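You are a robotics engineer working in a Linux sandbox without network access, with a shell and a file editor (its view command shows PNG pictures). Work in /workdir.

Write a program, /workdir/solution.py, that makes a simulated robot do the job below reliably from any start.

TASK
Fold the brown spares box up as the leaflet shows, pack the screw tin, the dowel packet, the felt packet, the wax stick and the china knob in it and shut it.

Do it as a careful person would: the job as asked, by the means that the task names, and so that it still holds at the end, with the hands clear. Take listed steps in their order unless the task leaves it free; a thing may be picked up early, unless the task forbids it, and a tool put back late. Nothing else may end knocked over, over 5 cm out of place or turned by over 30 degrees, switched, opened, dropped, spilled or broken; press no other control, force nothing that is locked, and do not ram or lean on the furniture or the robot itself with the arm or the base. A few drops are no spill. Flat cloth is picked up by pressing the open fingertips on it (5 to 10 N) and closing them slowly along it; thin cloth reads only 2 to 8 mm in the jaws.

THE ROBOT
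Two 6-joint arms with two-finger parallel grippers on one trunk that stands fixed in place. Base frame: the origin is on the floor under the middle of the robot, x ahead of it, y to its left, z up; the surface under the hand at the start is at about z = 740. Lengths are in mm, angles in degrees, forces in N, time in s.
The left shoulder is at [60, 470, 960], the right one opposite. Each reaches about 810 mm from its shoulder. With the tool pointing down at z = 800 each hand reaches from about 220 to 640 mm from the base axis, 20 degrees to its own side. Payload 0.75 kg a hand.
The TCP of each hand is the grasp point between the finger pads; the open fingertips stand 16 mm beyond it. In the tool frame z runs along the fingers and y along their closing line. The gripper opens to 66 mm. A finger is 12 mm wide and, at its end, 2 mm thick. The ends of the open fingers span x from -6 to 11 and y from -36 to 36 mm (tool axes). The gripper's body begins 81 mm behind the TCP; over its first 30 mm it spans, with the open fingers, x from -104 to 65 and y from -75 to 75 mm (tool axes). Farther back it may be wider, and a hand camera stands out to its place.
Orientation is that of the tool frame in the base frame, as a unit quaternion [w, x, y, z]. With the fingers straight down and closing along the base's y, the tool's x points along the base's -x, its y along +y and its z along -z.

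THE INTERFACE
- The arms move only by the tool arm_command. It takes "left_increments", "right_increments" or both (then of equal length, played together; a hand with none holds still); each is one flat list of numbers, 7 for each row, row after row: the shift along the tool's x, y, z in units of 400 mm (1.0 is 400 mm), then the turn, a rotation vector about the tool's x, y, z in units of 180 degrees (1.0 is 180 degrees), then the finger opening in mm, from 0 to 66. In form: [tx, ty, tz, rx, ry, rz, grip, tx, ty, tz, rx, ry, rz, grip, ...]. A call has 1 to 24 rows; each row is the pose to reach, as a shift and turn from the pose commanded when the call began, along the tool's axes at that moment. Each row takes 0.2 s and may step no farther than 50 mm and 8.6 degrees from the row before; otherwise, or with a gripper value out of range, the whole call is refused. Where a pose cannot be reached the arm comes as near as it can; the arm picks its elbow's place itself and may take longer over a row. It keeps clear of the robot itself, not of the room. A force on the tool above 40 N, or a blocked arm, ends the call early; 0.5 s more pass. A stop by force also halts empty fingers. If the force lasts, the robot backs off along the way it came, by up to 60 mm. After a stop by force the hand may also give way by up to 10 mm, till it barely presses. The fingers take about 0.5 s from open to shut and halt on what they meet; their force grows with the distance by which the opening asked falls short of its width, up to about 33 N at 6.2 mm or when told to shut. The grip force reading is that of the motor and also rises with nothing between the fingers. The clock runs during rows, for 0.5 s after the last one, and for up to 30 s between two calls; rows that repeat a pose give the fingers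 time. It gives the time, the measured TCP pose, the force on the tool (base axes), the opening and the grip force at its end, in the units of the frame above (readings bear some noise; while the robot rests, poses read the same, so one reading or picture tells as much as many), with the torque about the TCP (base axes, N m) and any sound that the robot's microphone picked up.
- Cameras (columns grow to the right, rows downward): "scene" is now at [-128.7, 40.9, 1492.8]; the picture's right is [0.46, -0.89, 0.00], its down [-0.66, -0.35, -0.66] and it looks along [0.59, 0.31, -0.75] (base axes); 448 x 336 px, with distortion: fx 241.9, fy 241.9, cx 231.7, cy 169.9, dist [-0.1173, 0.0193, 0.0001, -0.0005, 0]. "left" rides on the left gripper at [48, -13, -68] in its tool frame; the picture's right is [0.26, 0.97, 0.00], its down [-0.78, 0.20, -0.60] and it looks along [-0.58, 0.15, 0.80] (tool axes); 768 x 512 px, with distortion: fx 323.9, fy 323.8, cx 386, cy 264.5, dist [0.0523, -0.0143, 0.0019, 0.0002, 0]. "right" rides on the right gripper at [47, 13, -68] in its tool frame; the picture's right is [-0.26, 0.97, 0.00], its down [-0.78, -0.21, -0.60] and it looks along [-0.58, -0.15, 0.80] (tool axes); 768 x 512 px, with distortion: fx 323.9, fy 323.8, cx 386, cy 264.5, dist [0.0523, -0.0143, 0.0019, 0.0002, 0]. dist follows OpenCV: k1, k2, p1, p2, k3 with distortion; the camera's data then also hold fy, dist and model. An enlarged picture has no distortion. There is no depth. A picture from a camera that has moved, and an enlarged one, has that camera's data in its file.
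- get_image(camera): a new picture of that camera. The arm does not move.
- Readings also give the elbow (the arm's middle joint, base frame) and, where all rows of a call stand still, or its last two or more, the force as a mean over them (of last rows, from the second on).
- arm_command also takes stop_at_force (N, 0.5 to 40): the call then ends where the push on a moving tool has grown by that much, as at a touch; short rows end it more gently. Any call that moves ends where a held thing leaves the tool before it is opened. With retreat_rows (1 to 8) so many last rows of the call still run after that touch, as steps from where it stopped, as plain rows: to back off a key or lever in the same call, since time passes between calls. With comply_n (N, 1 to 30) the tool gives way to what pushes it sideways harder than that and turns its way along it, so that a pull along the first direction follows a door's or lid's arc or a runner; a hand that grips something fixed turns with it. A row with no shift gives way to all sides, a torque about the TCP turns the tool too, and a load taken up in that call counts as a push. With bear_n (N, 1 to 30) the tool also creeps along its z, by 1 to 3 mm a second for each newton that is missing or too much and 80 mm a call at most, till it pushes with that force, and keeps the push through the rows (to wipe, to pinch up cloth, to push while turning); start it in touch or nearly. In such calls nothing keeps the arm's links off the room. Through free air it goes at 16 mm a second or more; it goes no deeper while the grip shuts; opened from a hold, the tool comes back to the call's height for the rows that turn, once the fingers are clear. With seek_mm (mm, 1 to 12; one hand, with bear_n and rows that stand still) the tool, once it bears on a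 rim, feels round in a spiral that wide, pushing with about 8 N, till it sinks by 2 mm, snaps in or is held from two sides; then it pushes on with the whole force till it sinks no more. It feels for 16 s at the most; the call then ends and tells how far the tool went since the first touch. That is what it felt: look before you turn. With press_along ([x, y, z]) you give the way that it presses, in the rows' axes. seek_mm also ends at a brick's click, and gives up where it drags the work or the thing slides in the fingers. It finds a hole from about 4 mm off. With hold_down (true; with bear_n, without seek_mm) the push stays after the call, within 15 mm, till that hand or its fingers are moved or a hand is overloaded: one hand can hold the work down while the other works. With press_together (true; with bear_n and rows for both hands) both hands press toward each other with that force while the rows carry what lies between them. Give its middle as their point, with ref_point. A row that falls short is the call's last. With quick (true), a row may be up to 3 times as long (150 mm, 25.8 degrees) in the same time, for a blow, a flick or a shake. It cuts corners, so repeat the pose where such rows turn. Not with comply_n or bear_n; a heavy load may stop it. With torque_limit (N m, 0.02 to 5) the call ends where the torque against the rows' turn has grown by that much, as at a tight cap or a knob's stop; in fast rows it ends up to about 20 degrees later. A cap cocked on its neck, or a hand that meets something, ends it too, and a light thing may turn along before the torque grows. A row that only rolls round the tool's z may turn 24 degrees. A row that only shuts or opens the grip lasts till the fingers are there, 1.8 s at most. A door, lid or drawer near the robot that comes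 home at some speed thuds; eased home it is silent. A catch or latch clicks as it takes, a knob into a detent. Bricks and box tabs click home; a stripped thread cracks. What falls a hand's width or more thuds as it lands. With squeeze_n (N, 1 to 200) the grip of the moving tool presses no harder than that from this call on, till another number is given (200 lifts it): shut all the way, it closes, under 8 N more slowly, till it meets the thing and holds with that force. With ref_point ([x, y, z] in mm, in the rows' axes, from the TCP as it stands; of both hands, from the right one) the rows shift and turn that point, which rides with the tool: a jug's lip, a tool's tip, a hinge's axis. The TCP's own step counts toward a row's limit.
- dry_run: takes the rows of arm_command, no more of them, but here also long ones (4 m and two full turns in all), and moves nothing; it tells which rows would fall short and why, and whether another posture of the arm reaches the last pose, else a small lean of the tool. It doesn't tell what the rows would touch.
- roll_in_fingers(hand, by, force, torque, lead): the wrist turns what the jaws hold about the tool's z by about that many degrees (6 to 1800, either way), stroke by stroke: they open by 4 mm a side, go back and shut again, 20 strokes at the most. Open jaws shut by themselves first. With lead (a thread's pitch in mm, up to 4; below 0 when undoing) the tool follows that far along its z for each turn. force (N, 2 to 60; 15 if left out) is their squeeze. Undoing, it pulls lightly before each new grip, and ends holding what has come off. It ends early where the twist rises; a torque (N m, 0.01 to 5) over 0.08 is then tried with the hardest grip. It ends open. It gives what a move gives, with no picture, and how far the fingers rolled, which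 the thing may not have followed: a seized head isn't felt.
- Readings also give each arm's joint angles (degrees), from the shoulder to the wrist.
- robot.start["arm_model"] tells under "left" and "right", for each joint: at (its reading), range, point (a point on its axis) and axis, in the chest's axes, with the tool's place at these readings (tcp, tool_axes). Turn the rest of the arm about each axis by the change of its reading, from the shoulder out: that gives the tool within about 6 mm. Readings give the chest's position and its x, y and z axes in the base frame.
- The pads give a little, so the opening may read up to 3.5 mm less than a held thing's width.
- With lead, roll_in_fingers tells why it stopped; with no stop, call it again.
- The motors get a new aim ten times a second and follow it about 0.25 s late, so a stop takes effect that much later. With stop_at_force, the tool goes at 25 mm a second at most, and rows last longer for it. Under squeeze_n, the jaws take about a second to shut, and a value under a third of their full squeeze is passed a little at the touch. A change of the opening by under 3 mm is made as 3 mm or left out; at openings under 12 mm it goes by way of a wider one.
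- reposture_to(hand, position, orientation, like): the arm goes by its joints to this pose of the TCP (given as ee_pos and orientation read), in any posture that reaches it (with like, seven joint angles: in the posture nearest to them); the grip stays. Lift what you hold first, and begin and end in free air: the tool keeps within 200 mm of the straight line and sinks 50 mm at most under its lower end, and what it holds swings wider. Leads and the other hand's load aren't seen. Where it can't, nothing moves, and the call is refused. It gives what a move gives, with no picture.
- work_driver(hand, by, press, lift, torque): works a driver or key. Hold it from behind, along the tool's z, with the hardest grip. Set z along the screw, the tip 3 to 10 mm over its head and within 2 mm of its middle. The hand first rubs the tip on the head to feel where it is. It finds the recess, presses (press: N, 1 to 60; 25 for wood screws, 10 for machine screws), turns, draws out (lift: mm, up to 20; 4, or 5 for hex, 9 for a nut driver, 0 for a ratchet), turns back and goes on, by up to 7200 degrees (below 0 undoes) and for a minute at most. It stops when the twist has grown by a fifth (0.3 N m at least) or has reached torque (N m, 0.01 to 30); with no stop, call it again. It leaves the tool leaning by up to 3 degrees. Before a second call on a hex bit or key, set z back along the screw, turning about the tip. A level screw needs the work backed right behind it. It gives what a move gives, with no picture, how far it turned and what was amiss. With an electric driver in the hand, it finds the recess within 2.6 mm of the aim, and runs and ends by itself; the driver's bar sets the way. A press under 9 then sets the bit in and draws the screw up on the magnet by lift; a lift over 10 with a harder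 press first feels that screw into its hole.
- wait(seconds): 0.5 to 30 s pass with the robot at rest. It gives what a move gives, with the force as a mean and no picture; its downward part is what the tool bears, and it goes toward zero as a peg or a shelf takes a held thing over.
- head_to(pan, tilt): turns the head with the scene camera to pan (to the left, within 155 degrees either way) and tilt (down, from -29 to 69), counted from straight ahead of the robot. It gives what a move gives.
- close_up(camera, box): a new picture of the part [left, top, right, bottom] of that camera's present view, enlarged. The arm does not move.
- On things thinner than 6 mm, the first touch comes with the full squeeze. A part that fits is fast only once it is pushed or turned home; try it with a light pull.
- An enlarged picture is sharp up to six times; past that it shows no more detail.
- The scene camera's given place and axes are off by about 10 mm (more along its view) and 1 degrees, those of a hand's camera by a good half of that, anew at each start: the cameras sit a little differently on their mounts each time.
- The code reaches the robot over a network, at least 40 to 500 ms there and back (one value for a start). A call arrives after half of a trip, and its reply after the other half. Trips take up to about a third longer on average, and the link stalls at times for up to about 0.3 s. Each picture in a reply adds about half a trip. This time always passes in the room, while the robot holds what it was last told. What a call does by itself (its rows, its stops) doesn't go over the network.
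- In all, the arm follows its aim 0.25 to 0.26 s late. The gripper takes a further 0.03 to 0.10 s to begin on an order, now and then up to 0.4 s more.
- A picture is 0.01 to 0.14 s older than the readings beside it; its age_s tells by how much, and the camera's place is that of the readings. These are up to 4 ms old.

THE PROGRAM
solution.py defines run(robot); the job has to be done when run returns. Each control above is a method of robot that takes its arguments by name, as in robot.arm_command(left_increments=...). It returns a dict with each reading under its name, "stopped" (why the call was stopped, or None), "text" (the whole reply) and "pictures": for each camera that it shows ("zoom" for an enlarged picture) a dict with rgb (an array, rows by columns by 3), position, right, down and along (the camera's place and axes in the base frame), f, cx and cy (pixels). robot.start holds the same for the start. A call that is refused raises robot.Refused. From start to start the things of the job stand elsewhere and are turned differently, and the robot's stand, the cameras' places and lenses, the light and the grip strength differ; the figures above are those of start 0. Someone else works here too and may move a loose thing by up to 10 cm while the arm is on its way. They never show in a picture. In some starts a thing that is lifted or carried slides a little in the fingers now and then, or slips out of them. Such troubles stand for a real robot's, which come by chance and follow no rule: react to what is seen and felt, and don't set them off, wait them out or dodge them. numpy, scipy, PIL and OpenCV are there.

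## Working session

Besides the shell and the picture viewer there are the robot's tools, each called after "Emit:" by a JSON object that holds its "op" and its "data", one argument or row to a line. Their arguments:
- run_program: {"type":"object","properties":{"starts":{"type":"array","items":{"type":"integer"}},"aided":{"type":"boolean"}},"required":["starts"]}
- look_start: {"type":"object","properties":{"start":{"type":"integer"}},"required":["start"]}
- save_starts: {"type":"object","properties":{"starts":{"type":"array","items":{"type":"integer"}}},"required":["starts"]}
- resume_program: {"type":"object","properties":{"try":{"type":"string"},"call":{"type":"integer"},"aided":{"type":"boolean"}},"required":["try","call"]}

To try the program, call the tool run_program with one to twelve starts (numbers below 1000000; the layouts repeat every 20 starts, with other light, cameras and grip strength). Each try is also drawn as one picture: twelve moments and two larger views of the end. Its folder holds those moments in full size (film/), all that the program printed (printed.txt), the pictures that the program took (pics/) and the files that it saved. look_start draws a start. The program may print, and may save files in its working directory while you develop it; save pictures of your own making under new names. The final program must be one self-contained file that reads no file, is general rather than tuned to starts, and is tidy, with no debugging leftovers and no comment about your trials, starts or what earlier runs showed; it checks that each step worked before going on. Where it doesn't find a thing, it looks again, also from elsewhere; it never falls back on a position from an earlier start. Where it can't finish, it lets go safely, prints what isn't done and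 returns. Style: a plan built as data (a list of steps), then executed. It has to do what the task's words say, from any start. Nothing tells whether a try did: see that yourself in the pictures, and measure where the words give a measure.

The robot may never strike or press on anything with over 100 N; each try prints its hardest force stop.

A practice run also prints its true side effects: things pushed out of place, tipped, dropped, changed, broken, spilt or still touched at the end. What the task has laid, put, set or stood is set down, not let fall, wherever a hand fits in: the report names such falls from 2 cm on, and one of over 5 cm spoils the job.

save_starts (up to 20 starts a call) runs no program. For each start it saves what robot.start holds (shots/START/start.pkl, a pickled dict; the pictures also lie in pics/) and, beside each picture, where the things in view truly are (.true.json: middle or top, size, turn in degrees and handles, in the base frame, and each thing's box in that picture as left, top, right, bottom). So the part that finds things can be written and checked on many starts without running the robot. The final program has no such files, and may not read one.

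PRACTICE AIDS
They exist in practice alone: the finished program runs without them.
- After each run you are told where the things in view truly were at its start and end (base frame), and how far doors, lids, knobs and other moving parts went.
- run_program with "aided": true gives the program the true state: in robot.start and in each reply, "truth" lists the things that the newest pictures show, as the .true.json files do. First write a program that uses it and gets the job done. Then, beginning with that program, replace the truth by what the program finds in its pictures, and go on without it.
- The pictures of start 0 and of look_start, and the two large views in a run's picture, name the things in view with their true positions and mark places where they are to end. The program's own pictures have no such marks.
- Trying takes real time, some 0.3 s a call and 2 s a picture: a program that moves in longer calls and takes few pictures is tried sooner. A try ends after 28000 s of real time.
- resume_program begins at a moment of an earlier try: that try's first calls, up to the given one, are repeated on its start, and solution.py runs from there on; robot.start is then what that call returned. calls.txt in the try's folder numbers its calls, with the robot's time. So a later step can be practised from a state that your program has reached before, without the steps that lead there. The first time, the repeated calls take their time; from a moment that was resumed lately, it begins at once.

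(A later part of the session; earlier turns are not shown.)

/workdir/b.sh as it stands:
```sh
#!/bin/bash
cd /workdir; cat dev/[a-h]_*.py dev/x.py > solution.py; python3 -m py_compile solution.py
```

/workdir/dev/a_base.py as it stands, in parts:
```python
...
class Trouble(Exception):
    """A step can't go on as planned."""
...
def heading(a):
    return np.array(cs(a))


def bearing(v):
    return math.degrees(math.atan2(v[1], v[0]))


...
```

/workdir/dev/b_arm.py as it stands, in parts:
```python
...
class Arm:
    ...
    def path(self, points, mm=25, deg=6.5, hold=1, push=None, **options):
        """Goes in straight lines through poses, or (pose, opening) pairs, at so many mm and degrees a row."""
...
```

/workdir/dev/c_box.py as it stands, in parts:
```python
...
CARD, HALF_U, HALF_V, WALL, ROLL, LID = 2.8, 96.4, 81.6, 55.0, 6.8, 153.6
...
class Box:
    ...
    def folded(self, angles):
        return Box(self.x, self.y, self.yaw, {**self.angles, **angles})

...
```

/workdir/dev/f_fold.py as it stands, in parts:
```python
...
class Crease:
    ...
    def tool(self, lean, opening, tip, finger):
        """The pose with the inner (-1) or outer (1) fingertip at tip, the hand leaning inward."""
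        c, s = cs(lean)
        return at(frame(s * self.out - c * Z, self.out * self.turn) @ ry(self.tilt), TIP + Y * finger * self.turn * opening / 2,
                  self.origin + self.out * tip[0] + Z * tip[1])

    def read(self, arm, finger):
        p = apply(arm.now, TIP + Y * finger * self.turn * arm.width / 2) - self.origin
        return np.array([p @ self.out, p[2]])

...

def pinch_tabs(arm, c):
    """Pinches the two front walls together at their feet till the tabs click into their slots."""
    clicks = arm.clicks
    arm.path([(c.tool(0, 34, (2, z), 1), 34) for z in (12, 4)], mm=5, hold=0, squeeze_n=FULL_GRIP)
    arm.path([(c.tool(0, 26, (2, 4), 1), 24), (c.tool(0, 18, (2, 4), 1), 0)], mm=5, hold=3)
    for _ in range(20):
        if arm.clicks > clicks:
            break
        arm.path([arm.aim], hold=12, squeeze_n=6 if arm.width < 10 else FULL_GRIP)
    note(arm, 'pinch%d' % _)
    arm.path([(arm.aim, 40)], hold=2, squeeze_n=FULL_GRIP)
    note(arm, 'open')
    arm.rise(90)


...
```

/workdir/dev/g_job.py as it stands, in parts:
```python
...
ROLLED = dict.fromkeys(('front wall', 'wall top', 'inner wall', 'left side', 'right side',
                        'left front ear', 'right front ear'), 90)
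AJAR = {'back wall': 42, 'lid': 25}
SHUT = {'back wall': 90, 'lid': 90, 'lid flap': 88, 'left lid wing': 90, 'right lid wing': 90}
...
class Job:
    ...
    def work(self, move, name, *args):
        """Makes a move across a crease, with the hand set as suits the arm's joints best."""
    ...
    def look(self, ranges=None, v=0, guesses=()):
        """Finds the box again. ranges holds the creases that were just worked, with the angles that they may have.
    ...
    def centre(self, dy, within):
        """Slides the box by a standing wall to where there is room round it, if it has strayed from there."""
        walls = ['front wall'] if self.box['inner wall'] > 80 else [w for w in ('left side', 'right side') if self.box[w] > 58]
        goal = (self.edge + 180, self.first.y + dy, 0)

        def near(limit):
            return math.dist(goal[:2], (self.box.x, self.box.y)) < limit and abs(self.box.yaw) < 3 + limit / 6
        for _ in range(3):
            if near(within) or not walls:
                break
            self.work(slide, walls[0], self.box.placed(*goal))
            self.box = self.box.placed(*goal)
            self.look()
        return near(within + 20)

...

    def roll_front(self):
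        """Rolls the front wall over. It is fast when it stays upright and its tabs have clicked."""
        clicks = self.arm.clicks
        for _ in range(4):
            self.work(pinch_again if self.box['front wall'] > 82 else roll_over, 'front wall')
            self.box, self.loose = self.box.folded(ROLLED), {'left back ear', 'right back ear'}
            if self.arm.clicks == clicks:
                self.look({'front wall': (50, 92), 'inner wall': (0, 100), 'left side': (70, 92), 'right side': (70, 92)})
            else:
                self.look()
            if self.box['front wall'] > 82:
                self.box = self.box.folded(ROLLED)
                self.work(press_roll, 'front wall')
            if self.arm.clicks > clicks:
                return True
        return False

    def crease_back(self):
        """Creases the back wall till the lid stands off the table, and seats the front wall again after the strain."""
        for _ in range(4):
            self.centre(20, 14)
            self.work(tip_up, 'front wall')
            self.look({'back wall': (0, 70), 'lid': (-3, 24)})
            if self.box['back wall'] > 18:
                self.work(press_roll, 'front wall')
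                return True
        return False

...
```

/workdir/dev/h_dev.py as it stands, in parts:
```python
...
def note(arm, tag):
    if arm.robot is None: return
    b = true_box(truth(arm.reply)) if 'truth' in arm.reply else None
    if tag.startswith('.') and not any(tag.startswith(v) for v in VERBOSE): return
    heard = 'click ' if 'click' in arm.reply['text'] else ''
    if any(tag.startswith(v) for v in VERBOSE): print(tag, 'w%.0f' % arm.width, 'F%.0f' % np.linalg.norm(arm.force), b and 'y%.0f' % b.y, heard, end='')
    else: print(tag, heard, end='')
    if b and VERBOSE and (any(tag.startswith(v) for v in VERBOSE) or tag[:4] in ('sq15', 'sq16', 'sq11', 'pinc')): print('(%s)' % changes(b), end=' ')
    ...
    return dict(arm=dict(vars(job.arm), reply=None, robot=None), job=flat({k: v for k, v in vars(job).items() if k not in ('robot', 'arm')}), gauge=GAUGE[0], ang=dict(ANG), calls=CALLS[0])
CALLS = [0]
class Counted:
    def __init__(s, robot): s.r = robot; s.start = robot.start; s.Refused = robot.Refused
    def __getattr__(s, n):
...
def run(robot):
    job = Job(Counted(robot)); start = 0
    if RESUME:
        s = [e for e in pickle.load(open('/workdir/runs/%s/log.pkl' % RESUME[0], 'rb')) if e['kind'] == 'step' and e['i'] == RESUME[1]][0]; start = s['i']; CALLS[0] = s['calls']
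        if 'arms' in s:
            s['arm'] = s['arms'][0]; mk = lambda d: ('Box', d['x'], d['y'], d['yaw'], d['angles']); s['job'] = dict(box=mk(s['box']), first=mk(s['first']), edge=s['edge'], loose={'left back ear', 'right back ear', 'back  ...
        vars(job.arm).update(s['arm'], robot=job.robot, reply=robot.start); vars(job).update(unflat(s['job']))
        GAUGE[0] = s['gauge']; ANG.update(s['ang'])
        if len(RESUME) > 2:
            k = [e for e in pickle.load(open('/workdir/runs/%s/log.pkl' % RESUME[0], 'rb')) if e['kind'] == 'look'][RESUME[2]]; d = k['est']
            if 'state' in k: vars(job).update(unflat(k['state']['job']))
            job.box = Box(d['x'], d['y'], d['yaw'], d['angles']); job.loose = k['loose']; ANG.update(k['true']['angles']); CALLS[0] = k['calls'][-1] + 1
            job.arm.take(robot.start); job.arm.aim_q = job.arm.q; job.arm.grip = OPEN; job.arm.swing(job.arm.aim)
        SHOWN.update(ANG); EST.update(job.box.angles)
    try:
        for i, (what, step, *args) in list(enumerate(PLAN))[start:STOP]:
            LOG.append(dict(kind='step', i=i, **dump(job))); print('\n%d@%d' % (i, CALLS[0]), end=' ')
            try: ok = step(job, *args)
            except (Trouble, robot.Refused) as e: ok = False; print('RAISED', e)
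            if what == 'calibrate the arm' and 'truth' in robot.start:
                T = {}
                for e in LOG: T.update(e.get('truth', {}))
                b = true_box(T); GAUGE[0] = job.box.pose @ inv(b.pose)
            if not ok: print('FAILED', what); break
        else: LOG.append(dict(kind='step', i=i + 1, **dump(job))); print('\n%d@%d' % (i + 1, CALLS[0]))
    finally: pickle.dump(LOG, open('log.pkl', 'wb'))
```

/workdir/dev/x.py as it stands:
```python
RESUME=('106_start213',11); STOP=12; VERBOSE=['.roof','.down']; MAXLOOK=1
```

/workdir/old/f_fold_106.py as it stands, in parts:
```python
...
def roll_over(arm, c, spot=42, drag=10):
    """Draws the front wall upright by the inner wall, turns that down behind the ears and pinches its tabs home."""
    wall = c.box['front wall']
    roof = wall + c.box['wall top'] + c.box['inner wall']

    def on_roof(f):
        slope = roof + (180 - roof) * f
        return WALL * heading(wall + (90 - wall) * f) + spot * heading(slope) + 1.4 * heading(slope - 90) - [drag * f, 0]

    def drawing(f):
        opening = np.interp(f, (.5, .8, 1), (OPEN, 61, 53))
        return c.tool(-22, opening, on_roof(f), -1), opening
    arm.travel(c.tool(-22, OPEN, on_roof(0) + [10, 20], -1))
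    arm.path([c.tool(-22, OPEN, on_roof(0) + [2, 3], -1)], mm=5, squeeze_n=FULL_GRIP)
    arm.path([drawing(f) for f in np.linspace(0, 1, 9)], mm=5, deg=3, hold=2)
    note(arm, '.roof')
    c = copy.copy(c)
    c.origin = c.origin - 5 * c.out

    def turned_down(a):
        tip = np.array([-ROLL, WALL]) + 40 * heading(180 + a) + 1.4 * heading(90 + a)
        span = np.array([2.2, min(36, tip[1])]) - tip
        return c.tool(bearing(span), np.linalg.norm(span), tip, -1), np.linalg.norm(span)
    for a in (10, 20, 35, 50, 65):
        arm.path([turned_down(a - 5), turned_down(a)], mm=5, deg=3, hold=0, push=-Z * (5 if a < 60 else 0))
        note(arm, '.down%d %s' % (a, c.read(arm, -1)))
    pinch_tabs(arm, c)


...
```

Emit:
{"op": "resume_program", "data": {
  "try": "106_start213",
  "call": 1039,
  "aided": true
}}

```text
start 213: the program crashed; ended at 1481 s after 0 calls; force stops 0; side effects: none; picture: runs/108_start213/film.png
truly, at the start (base frame, mm): brown spares box middle [463.0, 362.0, 741.0], turned 0.0 degrees; screw tin middle [513.0, -65.0, 753.0], turned 176.0 degrees; brown spares box inside top [463.0, 364.0, 743.0], turned 0.0 degrees; dowel packet middle [495.0, 29.0, 753.0], turned -178.0 degrees; felt packet middle [429.0, -57.0, 752.0], turned 168.0 degrees; wax stick middle [379.0, 37.0, 752.0], turned 171.0 degrees; china knob middle [351.0, -53.0, 756.0], turned 176.0 degrees; brown spares box front wall middle [464.0, 253.0, 741.0], turned to -0.0 degrees (shut 90.0, open 0.0); brown spares box left front ear middle [340.0, 253.0, 741.0], turned to -0.0 degrees (shut 90.0, open 0.0); brown spares box wall top middle [464.0, 222.0, 741.0], turned to -0.0 degrees (shut 90.0, open 0.0); brown spares box left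 side middle [339.0, 361.0, 741.0], turned to 0.0 degrees (shut 90.0, open 0.0); brown spares box inner wall middle [465.0, 191.0, 741.0], turned to -0.0 degrees (shut 90.0, open 0.0); flat grey tray middle [434.0, -13.0, 745.0], turned 176.0 degrees; brown spares box right front ear middle [588.0, 255.0, 741.0], turned to -0.0 degrees (shut 90.0, open 0.0); brown spares box left back ear middle [339.0, 469.0, 741.0], turned to 0.0 degrees (shut 90.0, open 0.0); brown spares box back wall middle [463.0, 471.0, 741.0], turned to -0.0 degrees (shut 90.0, open 0.0)
truly, at the end (base frame, mm): brown spares box middle [439.0, 410.0, 742.0], turned 0.0 degrees; screw tin middle [513.0, -65.0, 753.0], turned 176.0 degrees; brown spares box inside top [439.0, 412.0, 743.0], turned 0.0 degrees; dowel packet middle [495.0, 29.0, 753.0], turned -178.0 degrees; felt packet middle [429.0, -57.0, 752.0], turned 168.0 degrees; wax stick middle [379.0, 37.0, 752.0], turned 171.0 degrees; china knob middle [351.0, -53.0, 756.0], turned 176.0 degrees; brown spares box inner wall middle [439.0, 319.0, 814.0], turned to -0.7 degrees (shut 90.0, open 0.0); brown spares box wall top middle [439.0, 301.0, 790.0], turned to 72.5 degrees (shut 90.0, open 0.0); brown spares box front wall middle [439.0, 313.0, 765.0], turned to 56.3 degrees (shut 90.0, open 0.0); brown spares box left front ear middle [370.0, 330.0, 771.0], turned to 85.9 degrees (shut 90.0, open 0.0); brown spares box right side middle [536.0, 410.0, 769.0], turned to 90.4 degrees (shut 90.0, open 0.0); brown spares box left side middle [341.0, 411.0, 769.0], turned to 86.9 degrees (shut 90.0, open 0.0); brown spares box right back ear middle [507.0, 494.0, 769.0], turned to 79.1 degrees (shut 90.0, open 0.0); brown spares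 box left back ear middle [371.0, 492.0, 771.0], turned to 84.2 degrees (shut 90.0, open 0.0); box leaflet middle [750.0, 187.0, 873.0], turned -94.0 degrees
truly, parts that move: brown spares box front wall turns from 90 (shut) to 0 (open) degrees: -0 at the start, -0 to 56.3 on the way, 56.3 at the end; brown spares box left front ear turns from 90 (shut) to 0 (open) degrees: -0 at the start, -0 to 85.9 on the way, 85.9 at the end; brown spares box wall top turns from 90 (shut) to 0 (open) degrees: -0 at the start, -0 to 72.5 on the way, 72.5 at the end; brown spares box left side turns from 90 (shut) to 0 (open) degrees: 0 at the start, 0 to 86.9 on the way, 86.9 at the end; brown spares box inner wall turns from 90 (shut) to 0 (open) degrees: -0 at the start, -0.7 to -0 on the way, -0.7 at the end; brown spares box right front ear turns from 90 (shut) to 0 (open) degrees: -0 at the start, -0 to -0 on the way, -0 at the end; brown spares box left back ear turns from 90 (shut) to 0 (open) degrees: 0 at the start, 0 to 84.2 on the way, 84.2 at the end; brown spares box back wall turns from 90 (shut) to 0 (open) degrees: -0 at the start, -0 to -0 on the way, -0 at the end

11@1039 Traceback (most recent call last):
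  File "<frozen runpy>", line 203, in _run_module_as_main
  File "<frozen runpy>", line 88, in _run_code
  File "solution.py", line 1877, in run
    try: ok = step(job, *args)
              ~~~~^^^^^^^^^^^^
  File "solution.py", line 1624, in roll_front
    self.work(pinch_again if self.box['front wall'] > 82 else roll_over, 'front wall')
    ~~~~~~~~~^^^^^^^^^^^^^^^^^^^^^^^^^^^^^^^^^^^^^^^^^^^^^^^^^^^^^^^^^^^^^^^^^^^^^^^^^
  File "solution.py", line 1484, in work
    score = min(25, Ghost(self.arm).rehearse(move, trial, *args)) - 1.5 * abs(tilt)
                    ~~~~~~~~~~~~~~~~~~~~~~~~^^^^^^^^^^^^^^^^^^^^
  File "solution.py", line 398, in rehearse
    move(self, *args)
    ~~~~^^^^^^^^^^^^^
  File "solution.py", line 1163, in roll_over
    raise ZeroDivisionError
ZeroDivisionError
```

```bash
cd /workdir && sed -i 's/    raise ZeroDivisionError/    if arm.robot: raise Done/' dev/f_fold.py && python3 - <<'EOF'
s=open('/workdir/dev/h_dev.py').read()
if 'class Done' not in s:
    s=s.replace("CALLS = [0]\n","CALLS = [0]\nclass Done(Exception): pass\n",1).replace("except (Trouble, robot.Refused) as e: ok = False; print('RAISED', e)","except (Trouble, robot.Refused, Done) as e: ok = False; print('RAISED', e)")
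    open('/workdir/dev/h_dev.py','w').write(s)
EOF
./b.sh
```

```text
(no output)
```

Emit:
{"op": "resume_program", "data": {
  "try": "106_start213",
  "call": 1039,
  "aided": true
}}

```text
start 213: the program ran to its end; ended at 1499 s after 15 calls; force stops 0; side effects: spares inner is still touched; picture: runs/109_start213/film.png
truly, at the start (base frame, mm): brown spares box middle [463.0, 362.0, 741.0], turned 0.0 degrees; screw tin middle [513.0, -65.0, 753.0], turned 176.0 degrees; brown spares box inside top [463.0, 364.0, 743.0], turned 0.0 degrees; dowel packet middle [495.0, 29.0, 753.0], turned -178.0 degrees; felt packet middle [429.0, -57.0, 752.0], turned 168.0 degrees; wax stick middle [379.0, 37.0, 752.0], turned 171.0 degrees; china knob middle [351.0, -53.0, 756.0], turned 176.0 degrees; brown spares box front wall middle [464.0, 253.0, 741.0], turned to -0.0 degrees (shut 90.0, open 0.0); brown spares box left front ear middle [340.0, 253.0, 741.0], turned to -0.0 degrees (shut 90.0, open 0.0); brown spares box wall top middle [464.0, 222.0, 741.0], turned to -0.0 degrees (shut 90.0, open 0.0); brown spares box left side middle [339.0, 361.0, 741.0], turned to 0.0 degrees (shut 90.0, open 0.0); brown spares box inner wall middle [465.0, 191.0, 741.0], turned to -0.0 degrees (shut 90.0, open 0.0); flat grey tray middle [434.0, -13.0, 745.0], turned 176.0 degrees; brown spares box right front ear middle [588.0, 255.0, 741.0], turned to -0.0 degrees (shut 90.0, open 0.0); brown spares box left back ear middle [339.0, 469.0, 741.0], turned to 0.0 degrees (shut 90.0, open 0.0); brown spares box back wall middle [463.0, 471.0, 741.0], turned to -0.0 degrees (shut 90.0, open 0.0)
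truly, at the end (base frame, mm): brown spares box middle [440.0, 431.0, 742.0], turned 0.0 degrees; screw tin middle [513.0, -65.0, 753.0], turned 176.0 degrees; brown spares box inside top [440.0, 433.0, 743.0], turned 0.0 degrees; dowel packet middle [495.0, 29.0, 753.0], turned -178.0 degrees; felt packet middle [429.0, -57.0, 752.0], turned 168.0 degrees; wax stick middle [379.0, 37.0, 752.0], turned 171.0 degrees; china knob middle [351.0, -53.0, 756.0], turned 176.0 degrees; brown spares box wall top middle [441.0, 333.0, 793.0], turned to 101.0 degrees (shut 90.0, open 0.0); brown spares box front wall middle [441.0, 339.0, 767.0], turned to 68.3 degrees (shut 90.0, open 0.0); brown spares box inner wall middle [441.0, 363.0, 798.0], turned to 1.6 degrees (shut 90.0, open 0.0); brown spares box left front ear middle [373.0, 353.0, 769.0], turned to 91.0 degrees (shut 90.0, open 0.0); brown spares box right side middle [537.0, 432.0, 769.0], turned to 90.1 degrees (shut 90.0, open 0.0); brown spares box left side middle [343.0, 431.0, 769.0], turned to 89.3 degrees (shut 90.0, open 0.0); brown spares box right back ear middle [507.0, 515.0, 769.0], turned to 79.1 degrees (shut 90.0, open 0.0); brown spares box left back ear middle [372.0, 512.0, 769.0], turned to 84.2 degrees (shut 90.0, open 0.0); brown spares box back wall middle [440.0, 540.0, 741.0], turned to -0.0 degrees (shut 90.0, open 0.0)
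truly, parts that move: brown spares box front wall turns from 90 (shut) to 0 (open) degrees: -0 at the start, -0 to 68.3 on the way, 68.3 at the end; brown spares box left front ear turns from 90 (shut) to 0 (open) degrees: -0 at the start, -0 to 91 on the way, 91 at the end; brown spares box wall top turns from 90 (shut) to 0 (open) degrees: -0 at the start, -0 to 101 on the way, 101 at the end; brown spares box left side turns from 90 (shut) to 0 (open) degrees: 0 at the start, 0 to 89.3 on the way, 89.3 at the end; brown spares box inner wall turns from 90 (shut) to 0 (open) degrees: -0 at the start, -0.7 to 1.6 on the way, 1.6 at the end; brown spares box right front ear turns from 90 (shut) to 0 (open) degrees: -0 at the start, -0 to -0 on the way, -0 at the end; brown spares box left back ear turns from 90 (shut) to 0 (open) degrees: 0 at the start, 0 to 84.2 on the way, 84.2 at the end; brown spares box back wall turns from 90 (shut) to 0 (open) degrees: -0 at the start, -0 to -0 on the way, -0 at the end

11@1039 .roof0.0 [21.  62.7] w65 F2 y402 () .roof0.1 [14.2 62.4] w65 F6 y405 (wt=81) .roof0.2 [ 7.4 63.3] w65 F5 y409 () .roof0.4 [ 0.4 62.6] w65 F5 y412 (wt=86) .roof0.5 [-6.1 61.6] w65 F4 y414 (fw=61 wt=91) .roof0.6 [-12.4  59.9] w65 F4 y415 (fw=64 wt=96) .roof0.8 [-18.1  59.8] w65 F4 y418 () .roof0.9 [-24.1  60.3] w65 F5 y421 () .roof1.0 [-29.6  61. ] w65 F4 y423 (fw=67) .roofz [-30.7  60.4] w66 F4 y423 (lfe=89) .roofz [-31.1  59.7] w66 F4 y423 () .roofz [-31.6  57.7] w66 F5 y423 (wt=101) RAISED 
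FAILED roll the front wall over the ears
```

```bash
cd /workdir && cp old/f_fold_106.py dev/f_fold.py && python3 - <<'EOF'
s=open('dev/f_fold.py').read()
old=s[s.index("    c.origin = c.origin - 5 * c.out"):s.index("    pinch_tabs(arm, c)\n\n\ndef pinch_tabs")]
new='''    c.origin = c.origin - 12 * c.out

    def turned_down(a):
        tip = np.array([-ROLL, WALL]) + 40 * heading(180 + a) + 1.4 * heading(90 + a)
        span = np.array([2.2, min(36, tip[1])]) - tip
        return c.tool(bearing(span), np.linalg.norm(span), tip, -1), np.linalg.norm(span)
    for a in (10, 20, 35, 12, 35, 20, 50, 65):
        arm.path([turned_down(a)], mm=5, deg=3, hold=0, push=-Z * (5 if a < 60 else 0))
        note(arm, '\\n.down%d %s'[1:] % (a, c.read(arm, -1)))
    if arm.robot: raise Done
'''
open('dev/f_fold.py','w').write(s.replace(old,new))
EOF
./b.sh
```

```text
(no output)
```

Emit:
{"op": "resume_program", "data": {
  "try": "106_start213",
  "call": 1039,
  "aided": true
}}

```text
start 213: the program ran to its end; ended at 1503 s after 12 calls; force stops 0; side effects: spares front is still touched; spares inner is still touched; picture: runs/110_start213/film.png
truly, at the start (base frame, mm): brown spares box middle [463.0, 362.0, 741.0], turned 0.0 degrees; screw tin middle [513.0, -65.0, 753.0], turned 176.0 degrees; brown spares box inside top [463.0, 364.0, 743.0], turned 0.0 degrees; dowel packet middle [495.0, 29.0, 753.0], turned -178.0 degrees; felt packet middle [429.0, -57.0, 752.0], turned 168.0 degrees; wax stick middle [379.0, 37.0, 752.0], turned 171.0 degrees; china knob middle [351.0, -53.0, 756.0], turned 176.0 degrees; brown spares box front wall middle [464.0, 253.0, 741.0], turned to -0.0 degrees (shut 90.0, open 0.0); brown spares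 box left front ear middle [340.0, 253.0, 741.0], turned to -0.0 degrees (shut 90.0, open 0.0); brown spares box wall top middle [464.0, 222.0, 741.0], turned to -0.0 degrees (shut 90.0, open 0.0); brown spares box left side middle [339.0, 361.0, 741.0], turned to 0.0 degrees (shut 90.0, open 0.0); brown spares box inner wall middle [465.0, 191.0, 741.0], turned to -0.0 degrees (shut 90.0, open 0.0); flat grey tray middle [434.0, -13.0, 745.0], turned 176.0 degrees; brown spares box right front ear middle [588.0, 255.0, 741.0], turned to -0.0 degrees (shut 90.0, open 0.0); brown spares box left back ear middle [339.0, 469.0, 741.0], turned to 0.0 degrees (shut 90.0, open 0.0); brown spares box back wall middle [463.0, 471.0, 741.0], turned to -0.0 degrees (shut 90.0, open 0.0)
truly, at the end (base frame, mm): brown spares box middle [440.0, 424.0, 741.0], turned 0.0 degrees; screw tin middle [513.0, -65.0, 753.0], turned 176.0 degrees; brown spares box inside top [440.0, 426.0, 743.0], turned 0.0 degrees; dowel packet middle [495.0, 29.0, 753.0], turned -178.0 degrees; felt packet middle [429.0, -57.0, 752.0], turned 168.0 degrees; wax stick middle [379.0, 37.0, 752.0], turned 171.0 degrees; china knob middle [351.0, -53.0, 756.0], turned 176.0 degrees; brown spares box inner wall middle [440.0, 360.0, 773.0], turned to 69.2 degrees (shut 90.0, open 0.0); brown spares box front wall middle [440.0, 342.0, 769.0], turned to 88.4 degrees (shut 90.0, open 0.0); brown spares box wall top middle [440.0, 344.0, 797.0], turned to 86.5 degrees (shut 90.0, open 0.0); brown spares box left side middle [344.0, 424.0, 769.0], turned to 89.8 degrees (shut 90.0, open 0.0); brown spares box right side middle [536.0, 424.0, 769.0], turned to 90.4 degrees (shut 90.0, open 0.0); brown spares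 box left back ear middle [373.0, 505.0, 769.0], turned to 84.2 degrees (shut 90.0, open 0.0); brown spares box right back ear middle [508.0, 508.0, 769.0], turned to 79.1 degrees (shut 90.0, open 0.0); brown spares box back wall middle [440.0, 533.0, 741.0], turned to -0.0 degrees (shut 90.0, open 0.0); brown spares box lid middle [441.0, 637.0, 741.0], turned to 0.0 degrees (shut 90.0, open 0.0)
truly, parts that move: brown spares box front wall turns from 90 (shut) to 0 (open) degrees: -0 at the start, -0 to 88.4 on the way, 88.4 at the end; brown spares box left front ear turns from 90 (shut) to 0 (open) degrees: -0 at the start, -0 to 104.1 on the way, 89.5 at the end; brown spares box wall top turns from 90 (shut) to 0 (open) degrees: -0 at the start, -0 to 98.2 on the way, 86.5 at the end; brown spares box left side turns from 90 (shut) to 0 (open) degrees: 0 at the start, 0 to 92.1 on the way, 89.8 at the end; brown spares box inner wall turns from 90 (shut) to 0 (open) degrees: -0 at the start, -0.7 to 89 on the way, 69.2 at the end; brown spares box right front ear turns from 90 (shut) to 0 (open) degrees: -0 at the start, -0 to -0 on the way, -0 at the end; brown spares box left back ear turns from 90 (shut) to 0 (open) degrees: 0 at the start, 0 to 84.2 on the way, 84.2 at the end; brown spares box back wall turns from 90 (shut) to 0 (open) degrees: -0 at the start, -0 to -0 on the way, -0 at the end

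11@1039 .roof w52 F3 y418 (ls=90 lfe=101 fw=76 wt=98 iw=3) .down10 [-40.8  53.3] w50 F18 y418 (wt=91 iw=15) .down20 [-42.2  50.2] w49 F24 y418 (lfe=104 fw=80 wt=86 iw=23) .down35 [-41.7  46. ] w47 F38 y418 (wt=63 iw=53) .down12 [-47.8  47.5] w51 F7 y420 (wt=74 iw=39) .down35 [-43.9  38.7] w44 F25 y419 (ls=92 lfe=101 fw=86 wt=36 iw=89) .down20 [-47.   41.7] w48 F5 y419 (wt=57 iw=63) .down50 [-35.6  24.9] w36 F2 y418 (lfe=89 wt=68 iw=76) .down65 [-26.   19.7] w27 F4 y416 (fw=88 wt=86 iw=69) RAISED 
FAILED roll the front wall over the ears
```

```bash
cd /workdir && cp old/f_fold_106.py dev/f_fold.py && python3 - <<'EOF'
s=open('dev/f_fold.py').read()
old=s[s.index("    c = copy.copy(c)\n    c.origin = c.origin - 5 * c.out"):s.index("    pinch_tabs(arm, c)\n\n\ndef pinch_tabs")]
new='''    c, start, angle = copy.copy(c), c.origin, 16

    def turned_down(a):
        tip = np.array([-ROLL, WALL]) + 40 * heading(180 + a) + 1.4 * heading(90 + a)
        span = np.array([2.2, min(36, tip[1])]) - tip
        return c.tool(bearing(span), np.linalg.norm(span), tip, -1), np.linalg.norm(span)
    for shove in (5, 5, 8, 11, 14, 17, 19, 21, 23, 25):
        c.origin = start - shove * c.out
        arm.path([turned_down(angle)], mm=4, deg=3, hold=0, push=-Z * 5)
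        note(arm, '.down%d %s %s' % (angle, c.read(arm, -1), arm.force))
        if c.read(arm, -1)[1] < 30:
            break
        angle = min(55, angle + np.clip(.6 * (30 - np.linalg.norm(arm.force)), -5, 12))
    arm.path([turned_down(55), turned_down(65)], mm=5, deg=3, hold=0)
    note(arm, '.down %s' % (c.read(arm, -1)))
'''
open('dev/f_fold.py','w').write(s.replace(old,new))
EOF
./b.sh
```

```text
(no output)
```

Emit:
{"op": "resume_program", "data": {
  "try": "106_start213",
  "call": 1039,
  "aided": true
}}

```text
start 213: the program ran to its end; ended at 1580 s after 53 calls; force stops 0; side effects: none; picture: runs/111_start213/film.png
truly, at the start (base frame, mm): brown spares box middle [463.0, 362.0, 741.0], turned 0.0 degrees; screw tin middle [513.0, -65.0, 753.0], turned 176.0 degrees; brown spares box inside top [463.0, 364.0, 743.0], turned 0.0 degrees; dowel packet middle [495.0, 29.0, 753.0], turned -178.0 degrees; felt packet middle [429.0, -57.0, 752.0], turned 168.0 degrees; wax stick middle [379.0, 37.0, 752.0], turned 171.0 degrees; china knob middle [351.0, -53.0, 756.0], turned 176.0 degrees; brown spares box front wall middle [464.0, 253.0, 741.0], turned to -0.0 degrees (shut 90.0, open 0.0); brown spares box left front ear middle [340.0, 253.0, 741.0], turned to -0.0 degrees (shut 90.0, open 0.0); brown spares box wall top middle [464.0, 222.0, 741.0], turned to -0.0 degrees (shut 90.0, open 0.0); brown spares box left side middle [339.0, 361.0, 741.0], turned to 0.0 degrees (shut 90.0, open 0.0); brown spares box inner wall middle [465.0, 191.0, 741.0], turned to -0.0 degrees (shut 90.0, open 0.0); flat grey tray middle [434.0, -13.0, 745.0], turned 176.0 degrees; brown spares box right front ear middle [588.0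, 255.0, 741.0], turned to -0.0 degrees (shut 90.0, open 0.0); brown spares box left back ear middle [339.0, 469.0, 741.0], turned to 0.0 degrees (shut 90.0, open 0.0); brown spares box back wall middle [463.0, 471.0, 741.0], turned to -0.0 degrees (shut 90.0, open 0.0)
truly, at the end (base frame, mm): brown spares box middle [442.0, 438.0, 742.0], turned 0.0 degrees; screw tin middle [513.0, -65.0, 753.0], turned 176.0 degrees; brown spares box inside top [442.0, 439.0, 743.0], turned 0.0 degrees; dowel packet middle [495.0, 29.0, 753.0], turned -178.0 degrees; felt packet middle [429.0, -57.0, 752.0], turned 168.0 degrees; wax stick middle [379.0, 37.0, 752.0], turned 171.0 degrees; china knob middle [351.0, -53.0, 756.0], turned 176.0 degrees; brown spares box wall top middle [442.0, 359.0, 797.0], turned to 84.9 degrees (shut 90.0, open 0.0); brown spares box inner wall middle [442.0, 363.0, 770.0], turned to 94.3 degrees (shut 90.0, open 0.0); brown spares box front wall middle [442.0, 356.0, 769.0], turned to 89.5 degrees (shut 90.0, open 0.0); brown spares box left side middle [345.0, 438.0, 769.0], turned to 88.9 degrees (shut 90.0, open 0.0); brown spares box right side middle [538.0, 438.0, 769.0], turned to 90.4 degrees (shut 90.0, open 0.0); brown spares box left back ear middle [374.0, 519.0, 770.0], turned to 84.1 degrees (shut 90.0, open 0.0); brown spares box right back ear middle [509.0, 522.0, 769.0], turned to 79.0 degrees (shut 90.0, open 0.0); brown spares box back wall middle [442.0, 547.0, 742.0], turned to -0.0 degrees (shut 90.0, open 0.0); brown spares box lid middle [442.0, 651.0, 741.0], turned to 0.0 degrees (shut 90.0, open 0.0)
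truly, parts that move: brown spares box front wall turns from 90 (shut) to 0 (open) degrees: -0 at the start, -0 to 89.9 on the way, 89.5 at the end; brown spares box left front ear turns from 90 (shut) to 0 (open) degrees: -0 at the start, -0 to 104.1 on the way, 89.6 at the end; brown spares box wall top turns from 90 (shut) to 0 (open) degrees: -0 at the start, -0 to 98.6 on the way, 84.9 at the end; brown spares box left side turns from 90 (shut) to 0 (open) degrees: 0 at the start, 0 to 92.1 on the way, 88.9 at the end; brown spares box inner wall turns from 90 (shut) to 0 (open) degrees: -0 at the start, -0.7 to 117.3 on the way, 94.3 at the end; brown spares box right front ear turns from 90 (shut) to 0 (open) degrees: -0 at the start, -0 to -0 on the way, -0 at the end; brown spares box left back ear turns from 90 (shut) to 0 (open) degrees: 0 at the start, 0 to 84.2 on the way, 84.1 at the end; brown spares box back wall turns from 90 (shut) to 0 (open) degrees: -0 at the start, -0.1 to -0 on the way, -0 at the end

11@1039 .roof w52 F4 y418 (lfe=101 fw=76 wt=99 iw=2) .down16 [-47.5  51.8] [-2.7  1.3 21. ] w50 F21 y418 (ls=91 lfe=104 wt=87 iw=22) .down21 [-47.9  50.4] [-4.5  1.6 24.9] w49 F25 y418 (fw=78 wt=84 iw=26) .down24 [-45.   49.6] [-5.7  1.3 28.2] w49 F29 y418 (wt=81 iw=31) .down24 [-42.1  49.2] [-4.3 -1.9 28.5] w49 F29 y418 () .down25 [-39.2  48.8] [-3.1 -2.9 26.3] w48 F27 y418 (wt=77 iw=36) .down27 [-36.2  48.1] [-4.9 -5.1 27.8] w48 F29 y418 (wt=73 iw=42) .down28 [-34.4  47.4] [-5.5 -6.7 27.9] w48 F29 y418 (wt=70 iw=46) .down28 [-32.5  46.9] [-5.3 -8.2 27.3] w48 F29 y418 () .down29 [-33.9  46.8] [-2.6 -7.  23.3] w48 F24 y422 (iw=49) .down32 [-31.7  45.5] [-2.8 -7.3 25.3] w47 F26 y421 (lfe=101 fw=81 wt=64 iw=53) .down [-26.6  37.2] w35 F30 y421 (fw=88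 wt=12 iw=117) pinch16 click (ls=89 lfe=90 wt=80 iw=100) open >lfe=90 fw=90 wt=90 iw=90 B+2+27+0 ERR wt:90/80| press 
12@1092
```

```bash
cd /workdir && cp old/f_fold_106.py dev/f_fold.py && python3 - <<'EOF'
s=open('dev/f_fold.py').read()
old=s[s.index("    c = copy.copy(c)\n    c.origin = c.origin - 5 * c.out"):s.index("    pinch_tabs(arm, c)\n\n\ndef pinch_tabs")]
new='''    c, reached = copy.copy(c), 3
    c.origin = c.origin - 14 * c.out

    def turned_down(a):
        tip = np.array([-ROLL, WALL]) + 40 * heading(180 + a) + 1.4 * heading(90 + a)
        span = np.array([2.2, min(36, tip[1])]) - tip
        return c.tool(bearing(span), np.linalg.norm(span), tip, -1), np.linalg.norm(span)
    for _ in range(10):
        arm.path([turned_down(reached + 18)], mm=4, deg=3, hold=0, push=-Z * 5)
        note(arm, '.down%d %s' % (reached + 18, c.read(arm, -1)))
        reached = math.degrees(math.asin(np.clip((WALL + 1.4 - c.read(arm, -1)[1]) / 40, 0, 1)))
        if reached > 42:
            break
        arm.path([turned_down(reached - 8)], mm=4, deg=3, hold=0)
        note(arm, '.down^%s' % (c.read(arm, -1)))
    arm.path([turned_down(55), turned_down(65)], mm=5, deg=3, hold=0)
    note(arm, '.down %s' % (c.read(arm, -1)))
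'''
open('dev/f_fold.py','w').write(s.replace(old,new))
EOF
./b.sh
```

```text
(no output)
```

Emit:
{"op": "resume_program", "data": {
  "try": "106_start213",
  "call": 1039,
  "aided": true
}}

```text
start 213: the program ran to its end; ended at 1540 s after 36 calls; force stops 0; side effects: none; picture: runs/112_start213/film.png
truly, at the start (base frame, mm): brown spares box middle [463.0, 362.0, 741.0], turned 0.0 degrees; screw tin middle [513.0, -65.0, 753.0], turned 176.0 degrees; brown spares box inside top [463.0, 364.0, 743.0], turned 0.0 degrees; dowel packet middle [495.0, 29.0, 753.0], turned -178.0 degrees; felt packet middle [429.0, -57.0, 752.0], turned 168.0 degrees; wax stick middle [379.0, 37.0, 752.0], turned 171.0 degrees; china knob middle [351.0, -53.0, 756.0], turned 176.0 degrees; brown spares box front wall middle [464.0, 253.0, 741.0], turned to -0.0 degrees (shut 90.0, open 0.0); brown spares box left front ear middle [340.0, 253.0, 741.0], turned to -0.0 degrees (shut 90.0, open 0.0); brown spares box wall top middle [464.0, 222.0, 741.0], turned to -0.0 degrees (shut 90.0, open 0.0); brown spares box left side middle [339.0, 361.0, 741.0], turned to 0.0 degrees (shut 90.0, open 0.0); brown spares box inner wall middle [465.0, 191.0, 741.0], turned to -0.0 degrees (shut 90.0, open 0.0); flat grey tray middle [434.0, -13.0, 745.0], turned 176.0 degrees; brown spares box right front ear middle [588.0, 255.0, 741.0], turned to -0.0 degrees (shut 90.0, open 0.0); brown spares box left back ear middle [339.0, 469.0, 741.0], turned to 0.0 degrees (shut 90.0, open 0.0); brown spares box back wall middle [463.0, 471.0, 741.0], turned to -0.0 degrees (shut 90.0, open 0.0)
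truly, at the end (base frame, mm): brown spares box middle [437.0, 426.0, 742.0], turned 0.0 degrees; screw tin middle [513.0, -65.0, 753.0], turned 176.0 degrees; brown spares box inside top [437.0, 428.0, 743.0], turned 0.0 degrees; dowel packet middle [495.0, 29.0, 753.0], turned -178.0 degrees; felt packet middle [429.0, -57.0, 752.0], turned 168.0 degrees; wax stick middle [379.0, 37.0, 752.0], turned 171.0 degrees; china knob middle [351.0, -53.0, 756.0], turned 176.0 degrees; brown spares box wall top middle [437.0, 347.0, 796.0], turned to 94.8 degrees (shut 90.0, open 0.0); brown spares box front wall middle [437.0, 344.0, 769.0], turned to 89.5 degrees (shut 90.0, open 0.0); brown spares box inner wall middle [437.0, 351.0, 769.0], turned to 84.4 degrees (shut 90.0, open 0.0); brown spares box left side middle [341.0, 426.0, 769.0], turned to 89.9 degrees (shut 90.0, open 0.0); brown spares box right side middle [533.0, 425.0, 769.0], turned to 90.6 degrees (shut 90.0, open 0.0); brown spares box left back ear middle [370.0, 507.0, 769.0], turned to 84.2 degrees (shut 90.0, open 0.0); brown spares box right back ear middle [505.0, 509.0, 769.0], turned to 79.0 degrees (shut 90.0, open 0.0); brown spares box back wall middle [438.0, 535.0, 742.0], turned to -0.1 degrees (shut 90.0, open 0.0); brown spares box lid middle [438.0, 639.0, 741.0], turned to 0.0 degrees (shut 90.0, open 0.0)
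truly, parts that move: brown spares box front wall turns from 90 (shut) to 0 (open) degrees: -0 at the start, -0 to 89.9 on the way, 89.5 at the end; brown spares box left front ear turns from 90 (shut) to 0 (open) degrees: -0 at the start, -0 to 105 on the way, 89.6 at the end; brown spares box wall top turns from 90 (shut) to 0 (open) degrees: -0 at the start, -0 to 98.6 on the way, 94.8 at the end; brown spares box left side turns from 90 (shut) to 0 (open) degrees: 0 at the start, 0 to 92 on the way, 89.9 at the end; brown spares box inner wall turns from 90 (shut) to 0 (open) degrees: -0 at the start, -0.7 to 108.1 on the way, 84.4 at the end; brown spares box right front ear turns from 90 (shut) to 0 (open) degrees: -0 at the start, -0 to 89.6 on the way, 89.6 at the end; brown spares box left back ear turns from 90 (shut) to 0 (open) degrees: 0 at the start, 0 to 84.2 on the way, 84.2 at the end; brown spares box back wall turns from 90 (shut) to 0 (open) degrees: -0 at the start, -0.4 to 0.1 on the way, -0.1 at the end

11@1039 .roof w52 F4 y418 (lfe=101 fw=76 wt=99 iw=2) .down21 [-39.7  50.7] w49 F25 y418 (ls=92 lfe=105 fw=79 wt=86 iw=24) .down^[-46.1  56.3] w52 F4 y425 (lfe=89 wt=93 iw=10) .down26 [-44.9  37.1] w46 F7 y425 (fw=82 wt=59 iw=69) .down^[-45.1  42. ] w46 F3 y423 (wt=72 iw=49) .down46 [-36.8  25.5] w37 F3 y419 (fw=88 wt=91) .down [-24.6  20.2] w26 F5 y417 (wt=97 iw=58) pinch4 click (wt=80 iw=100) open >lfe=90 fw=90 wt=90 iw=90 B-1+15+0 ERR wt:90/81| press 
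12@1075
```

```bash
cd /workdir && cp dev/f_fold.py old/f_fold_112.py && cat dev/e_track.py
```

```text
# ---------------------------------------------------------------- finding the box

def seen_edges(view, box, panels=None):
    """The edge points that the view should show: panel, place, pixel, normal in the picture, and if against the table."""
    E = EDGES if panels is None else EDGES[panels[EDGES[:, 0].astype(int)]]
    T, camera = box.panels(), view.camera
    k, eye = E[:, 0].astype(int), camera[:3, 3]
    M = np.array([T[name] for name in NAMES])[k, :3]
    P, along, out = (np.einsum('nij,nj->ni', M[:, :, :2], E[:, i:i + 2]) for i in (1, 3, 5))
    P += M[:, :, 3]
    aside = unit(np.cross(P - eye, along))
    aside *= np.sign(dot(aside, out))[:, None]
    P += M[:, :, 2] * np.sign(dot(M[:, :, 2], aside))[:, None] * CARD / 2
    far = np.linalg.norm(P - eye, axis=1)
    before, behind = (first_hit(T, eye, np.concatenate([P, P + 4 * aside]) - eye).reshape(2, -1) - 1) * far
    bare = np.isinf(behind)
    shown = (before > -5) & (bare | (behind > 6) & (E[:, 7] > 0)) & ((P - eye) @ camera[:3, 2] > .45 * far)
    uv = view.pixels(P, camera)
    normal = unit(view.pixels(P + .2 * along, camera) - uv)[:, ::-1] * [1, -1]
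    normal *= np.sign(dot(normal, view.pixels(P + .2 * aside, camera) - uv))[:, None]
    return k[shown], P[shown], uv[shown], normal[shown], bare[shown]


def agreement(maps, uv, normal, bare):
    """How well the picture's edges bear out each point. uv may hold several trial places for each."""
    if not len(uv):
        return np.zeros(uv.shape[:-1])
    nx, ny = normal.T
    weights = np.column_stack([normal * bare[:, None], np.column_stack([nx * nx - ny * ny, 2 * nx * ny]) * ~bare[:, None]])
    return np.einsum('n...c,nc->n...', sample(maps, uv), weights)


def grid(reach, step):
    """Level shifts, up to so far either way."""
    return np.array([(*xy, 0) for xy in itertools.product(np.arange(-reach, reach + .1, step), repeat=2)])


def place_scores(views, thing, shifts, step, **which):
    """How well the views' edges fit the thing at each shift."""
    score = np.zeros(len(shifts))
    for view in views:
        P, normal, bare = thing.edges(view, **which)
        some = slice(0, None, 1 if len(P) < 60 else max(2, int(step / 2)))
        maps = view.smoothed(max(1, step * view.lens[0] / 550))
        score += agreement(maps, view.pixels(P[some, None] + shifts), normal[some], bare[some]).sum(0)
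    return score


def search_place(views, thing, reach, turns, step, **which):
    """Tries the box or a part at all places near its last one and gives the best."""
    shifts = grid(reach, step)
    score = np.array([place_scores(views, thing.placed(thing.x, thing.y, thing.yaw + turn), shifts, step, **which)
                      for turn in turns])
    i, j = np.unravel_index(score.argmax(), score.shape)
    return thing.placed(*(thing.pose[:3, 3] + shifts[j])[:2], thing.yaw + turns[i])


def search_angle(views, box, name, low, high, likely_same):
    """Tries a crease at all angles in a range and gives the best."""
    def score(angle):
        total = -likely_same * min(abs(angle - box[name]), 1 + .05 * abs(angle - box[name]))
        for view in views:
            _, _, uv, normal, bare = seen_edges(view, box.folded({name: angle}), CARRIES[name])
            if len(uv):
                total += (agreement(view.smoothed(1.5), uv, normal, bare) - .15 * sample(view.clear, uv)).sum()
        return total
    return box.folded({name: max(np.arange(low, high + 1, 3.0), key=score)})


def refine(views, box, reaches=(6, 4, 3, 2), loose=(), arm=None):
    """Moves the model and its loose creases onto the edges in the views. With an arm, its joint offsets are fitted too.

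    Gives the box and the share of its outline that was found.
    """
    spread = np.concatenate([[50, 50, 17], [3.0 * (name in loose) for name in HINGES],
                             [.8, .6, .6, 3.5, 2, 2, 3, 3, 2] if arm else np.zeros(9),
                             np.tile([.2, .2, .15, .7, .7, .7], len(views))]) + 1e-4
    own = 3 + len(HINGES) + 9
    x = np.concatenate([np.zeros(own - 9), np.r_[arm.offset, arm.shift] if arm else np.zeros(9), np.zeros(6 * len(views))])
    first = box
    for view in views:
        view.correction = np.zeros(6)
    for reach in np.repeat(reaches, 2):
        H, g, hits, tried = np.diag(spread ** -2.0), -x / spread ** 2, 0, 0
        T = box.panels()
        for i, view in enumerate(views):
            k, P, uv, normal, bare = seen_edges(view, box)
            if not len(k):
                continue
            miss, found = view.nearest_edge(uv, normal, reach, bare)
            camera, clear = view.camera, sample(view.clear, uv) > .99
            hits, tried = hits + (found & bare & clear & (np.abs(miss) < 1.5)).sum(), tried + (bare & clear).sum()
            slope = np.column_stack([dot(view.pixels(P + .1 * e, camera) - uv, normal) * 10 for e in (X, Y, Z)])

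            def turning(point, axis):
                return np.radians(np.cross(P - point, slope) @ axis)
            J = np.zeros((len(P), len(x)))
            J[:, :3] = np.column_stack([slope[:, :2], turning(box.pose[:3, 3], Z)])
            for j, name in enumerate(HINGES):
                crease = apply(T[name], (*PANELS[name][1], 0))
                J[:, 3 + j] = CARRIES[name][k] * turning(crease, T[name][:3, :3] @ hinge_axis(name))
            if arm:
                _, points, axes = chain(arm.name, view.q + arm.offset)
                J[:, own - 9:own] = -np.column_stack([*map(turning, points + arm.shift, axes), slope])
            J[:, own + 6 * i:own + 6 * i + 6] = -np.column_stack([turning(camera[:3, 3], camera[:3, :3]), slope @ camera[:3, :3]])
            weight = found * np.where(bare, .3, .1) / (1 + (miss / (reach / 3)) ** 2) * (2 / reach) ** 2
            H, g = H + J.T @ (J * weight[:, None]), g + J.T @ (weight * miss)
        x = x + np.linalg.solve(H, g)
        box = Box(first.x + x[0], first.y + x[1], first.yaw + x[2], {n: first[n] + a for n, a in zip(HINGES, x[3:])})
        for i, view in enumerate(views):
            view.correction = x[own + 6 * i:own + 6 * i + 6]
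        if arm:
            arm.offset, arm.shift = x[own - 9:own - 3], x[own - 3:own]
    return box, hits / max(tried, 20)


def find_blank(view):
    """The flat blank, anywhere before the left arm."""
    box = search_place([view], Box(430, 380, 0), 240, np.arange(-90, 91, 4), 8)
    return refine([view], search_place([view], box, 12, np.arange(-4, 5), 3), (3, 2))


def table_edge(view, box):
    """The x at which the pale table begins, before the box."""
    xs = box.x + np.arange(-300, -100, 2.0)
    P = np.array([[(x, y, TABLE) for y in box.y + np.arange(-250, 200, 10)] for x in xs])
    bright = np.median(sample(view.log, view.pixels(P))[..., 1], axis=1)
    return xs[gaussian_filter1d(bright, 2, order=1).argmax()]




def shows_through(views, box):
    """Whether other colours than the card's show where the lid is taken to cover the box."""
    if box['back wall'] + box['lid'] < 150:
        return False
    for view in views:
        uv = view.pixels(apply(box.panels()['lid'], grid(60, 4) + (0, 213, 0)))
        colours = sample(view.log, uv)[sample(view.clear, uv) > .99]
        hues = colours - colours.mean(1, keepdims=True)
        if len(hues) > 300 and (np.linalg.norm(hues - np.median(hues, 0), axis=1) > .2).mean() > .08:
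            return True
    return False


def track(views, box, ranges, loose):
    """Finds the box again after a move. Gives it and the share of its outline that was found.

    ranges holds the creases that the move was meant for, with their likely angles; the loose ones may have changed too.
    """
    steady = ~np.any([CARRIES[name] for name in ranges] + [np.zeros(len(NAMES), bool)], 0)
    loose = [name for name in HINGES if name in loose and name not in ranges]
    best = (box, -1)
    for reach, step, turns in ((36, 4, np.arange(-8, 9, 2)), (136, 8, np.arange(-33, 34, 3))):
        trial = search_place(views, box, reach, turns, step, panels=steady)
        trial = search_place(views, trial, 6, np.arange(-1.5, 1.6, .75), 1.5, panels=steady)
        for name in [*ranges, *loose, *ranges]:
            span = 45 if 'ear' in name else 21
            trial = search_angle(views, trial, name, *ranges.get(name, (trial[name] - span, trial[name] + span)), name in loose)
        best = max(best, refine(views, trial, loose=[*ranges, *loose]), key=lambda result: result[1])
        if best[1] > .7:
            break
    return (box, 0) if shows_through(views, best[0]) else best
```

```bash
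cd /workdir && cp old/f_fold_106.py dev/f_fold.py && python3 - <<'EOF'
s=open('dev/f_fold.py').read()
old=s[s.index("    c = copy.copy(c)\n    c.origin = c.origin - 5 * c.out"):s.index("def pinch_tabs")]
new='''    c = copy.copy(c)
    c.origin = c.origin - 14 * c.out
    turn_down(arm, c)
    pinch_tabs(arm, c)


def turn_down(arm, c, radius=40):
    """Turns the inner wall down with one finger, while the other backs the front wall.

    It drags the ears in and sticks on top of them. So the finger eases off after each press, and they spring back.
    """
    def turned(a):
        tip = np.array([-ROLL, WALL]) + radius * heading(180 + a) + 1.4 * heading(90 + a)
        span = np.array([2.2, min(36, tip[1])]) - tip
        return c.tool(bearing(span), np.linalg.norm(span), tip, -1), np.linalg.norm(span)
    reached = 2
    for _ in range(10):
        arm.path([turned(reached + 18)], mm=4, deg=3, hold=0, push=-Z * 5)
        note(arm, '.down%d %s' % (reached + 18, c.read(arm, -1)))
        reached = math.degrees(math.asin(min(1, (WALL + 1.4 - c.read(arm, -1)[1]) / radius)))
        if reached > 42:
            return arm.path([turned(55), turned(65)], mm=5, deg=3, hold=0)
        arm.path([turned(reached - 8)], mm=4, deg=3, hold=0)
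        note(arm, '.down^%s' % (c.read(arm, -1)))
    raise Trouble('the inner wall is stuck on the ears')


'''
open('dev/f_fold.py','w').write(s.replace(old,new))
s=open('dev/g_job.py').read()
old=s[s.index("    def roll_front"):s.index("    def crease_back")]
new='''    def roll_front(self):
        """Rolls the front wall over. It is fast when it stays upright and its tabs have clicked."""
        clicks = self.arm.clicks
        for _ in range(4):
            self.centre(20, 45)
            self.work(pinch_again if self.box['front wall'] > 82 else roll_over, 'front wall')
            self.loose = {'left back ear', 'right back ear'}
            if self.arm.clicks == clicks:
                self.look({'front wall': (40, 92), 'inner wall': (0, 120), 'left side': (70, 92), 'right side': (70, 92)},
                          guesses=(HALF_ROLLED, ROLLED))
            else:
                self.box = self.box.folded(ROLLED)
                self.look()
            if self.box['front wall'] > 82:
                self.box = self.box.folded(ROLLED)
                self.work(press_roll, 'front wall')
            if self.arm.clicks > clicks:
                return True
        return False

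'''
s=s.replace(old,new).replace("AJAR = {","HALF_ROLLED = {'front wall': 58, 'wall top': 50, 'inner wall': 60}\nAJAR = {")
s=s.replace("""        walls = ['front wall'] if self.box['inner wall'] > 80 else [w for w in ('left side', 'right side') if self.box[w] > 58]
""","""        rolled = min(self.box['front wall'], self.box['inner wall']) > 80
        walls = ['front wall'] if rolled else [name for name in ('left side', 'right side') if self.box[name] > 58]
""")
open('dev/g_job.py','w').write(s)
open('dev/x.py','w').write('''RESUME=('106_start213',11); STOP=12; VERBOSE=['.roof','.down']; MAXLOOK=0
_td=turn_down; FIRST=[1]
def turn_down(arm,c,radius=40):
    if arm.robot and FIRST:
        FIRST.pop()
        def turned(a):
            tip = np.array([-ROLL+9, WALL]) + radius * heading(180 + a) + 1.4 * heading(90 + a)
            span = np.array([11.2, min(36, tip[1])]) - tip
            return c.tool(bearing(span), np.linalg.norm(span), tip, -1), np.linalg.norm(span)
        for a in (10,20,35,50): arm.path([turned(a-5),turned(a)], mm=5, deg=3, hold=0, push=-Z*5)
        note(arm,'.down'); raise Trouble('x')
    return _td(arm,c)
''')
EOF
./b.sh
```

```text
(no output)
```

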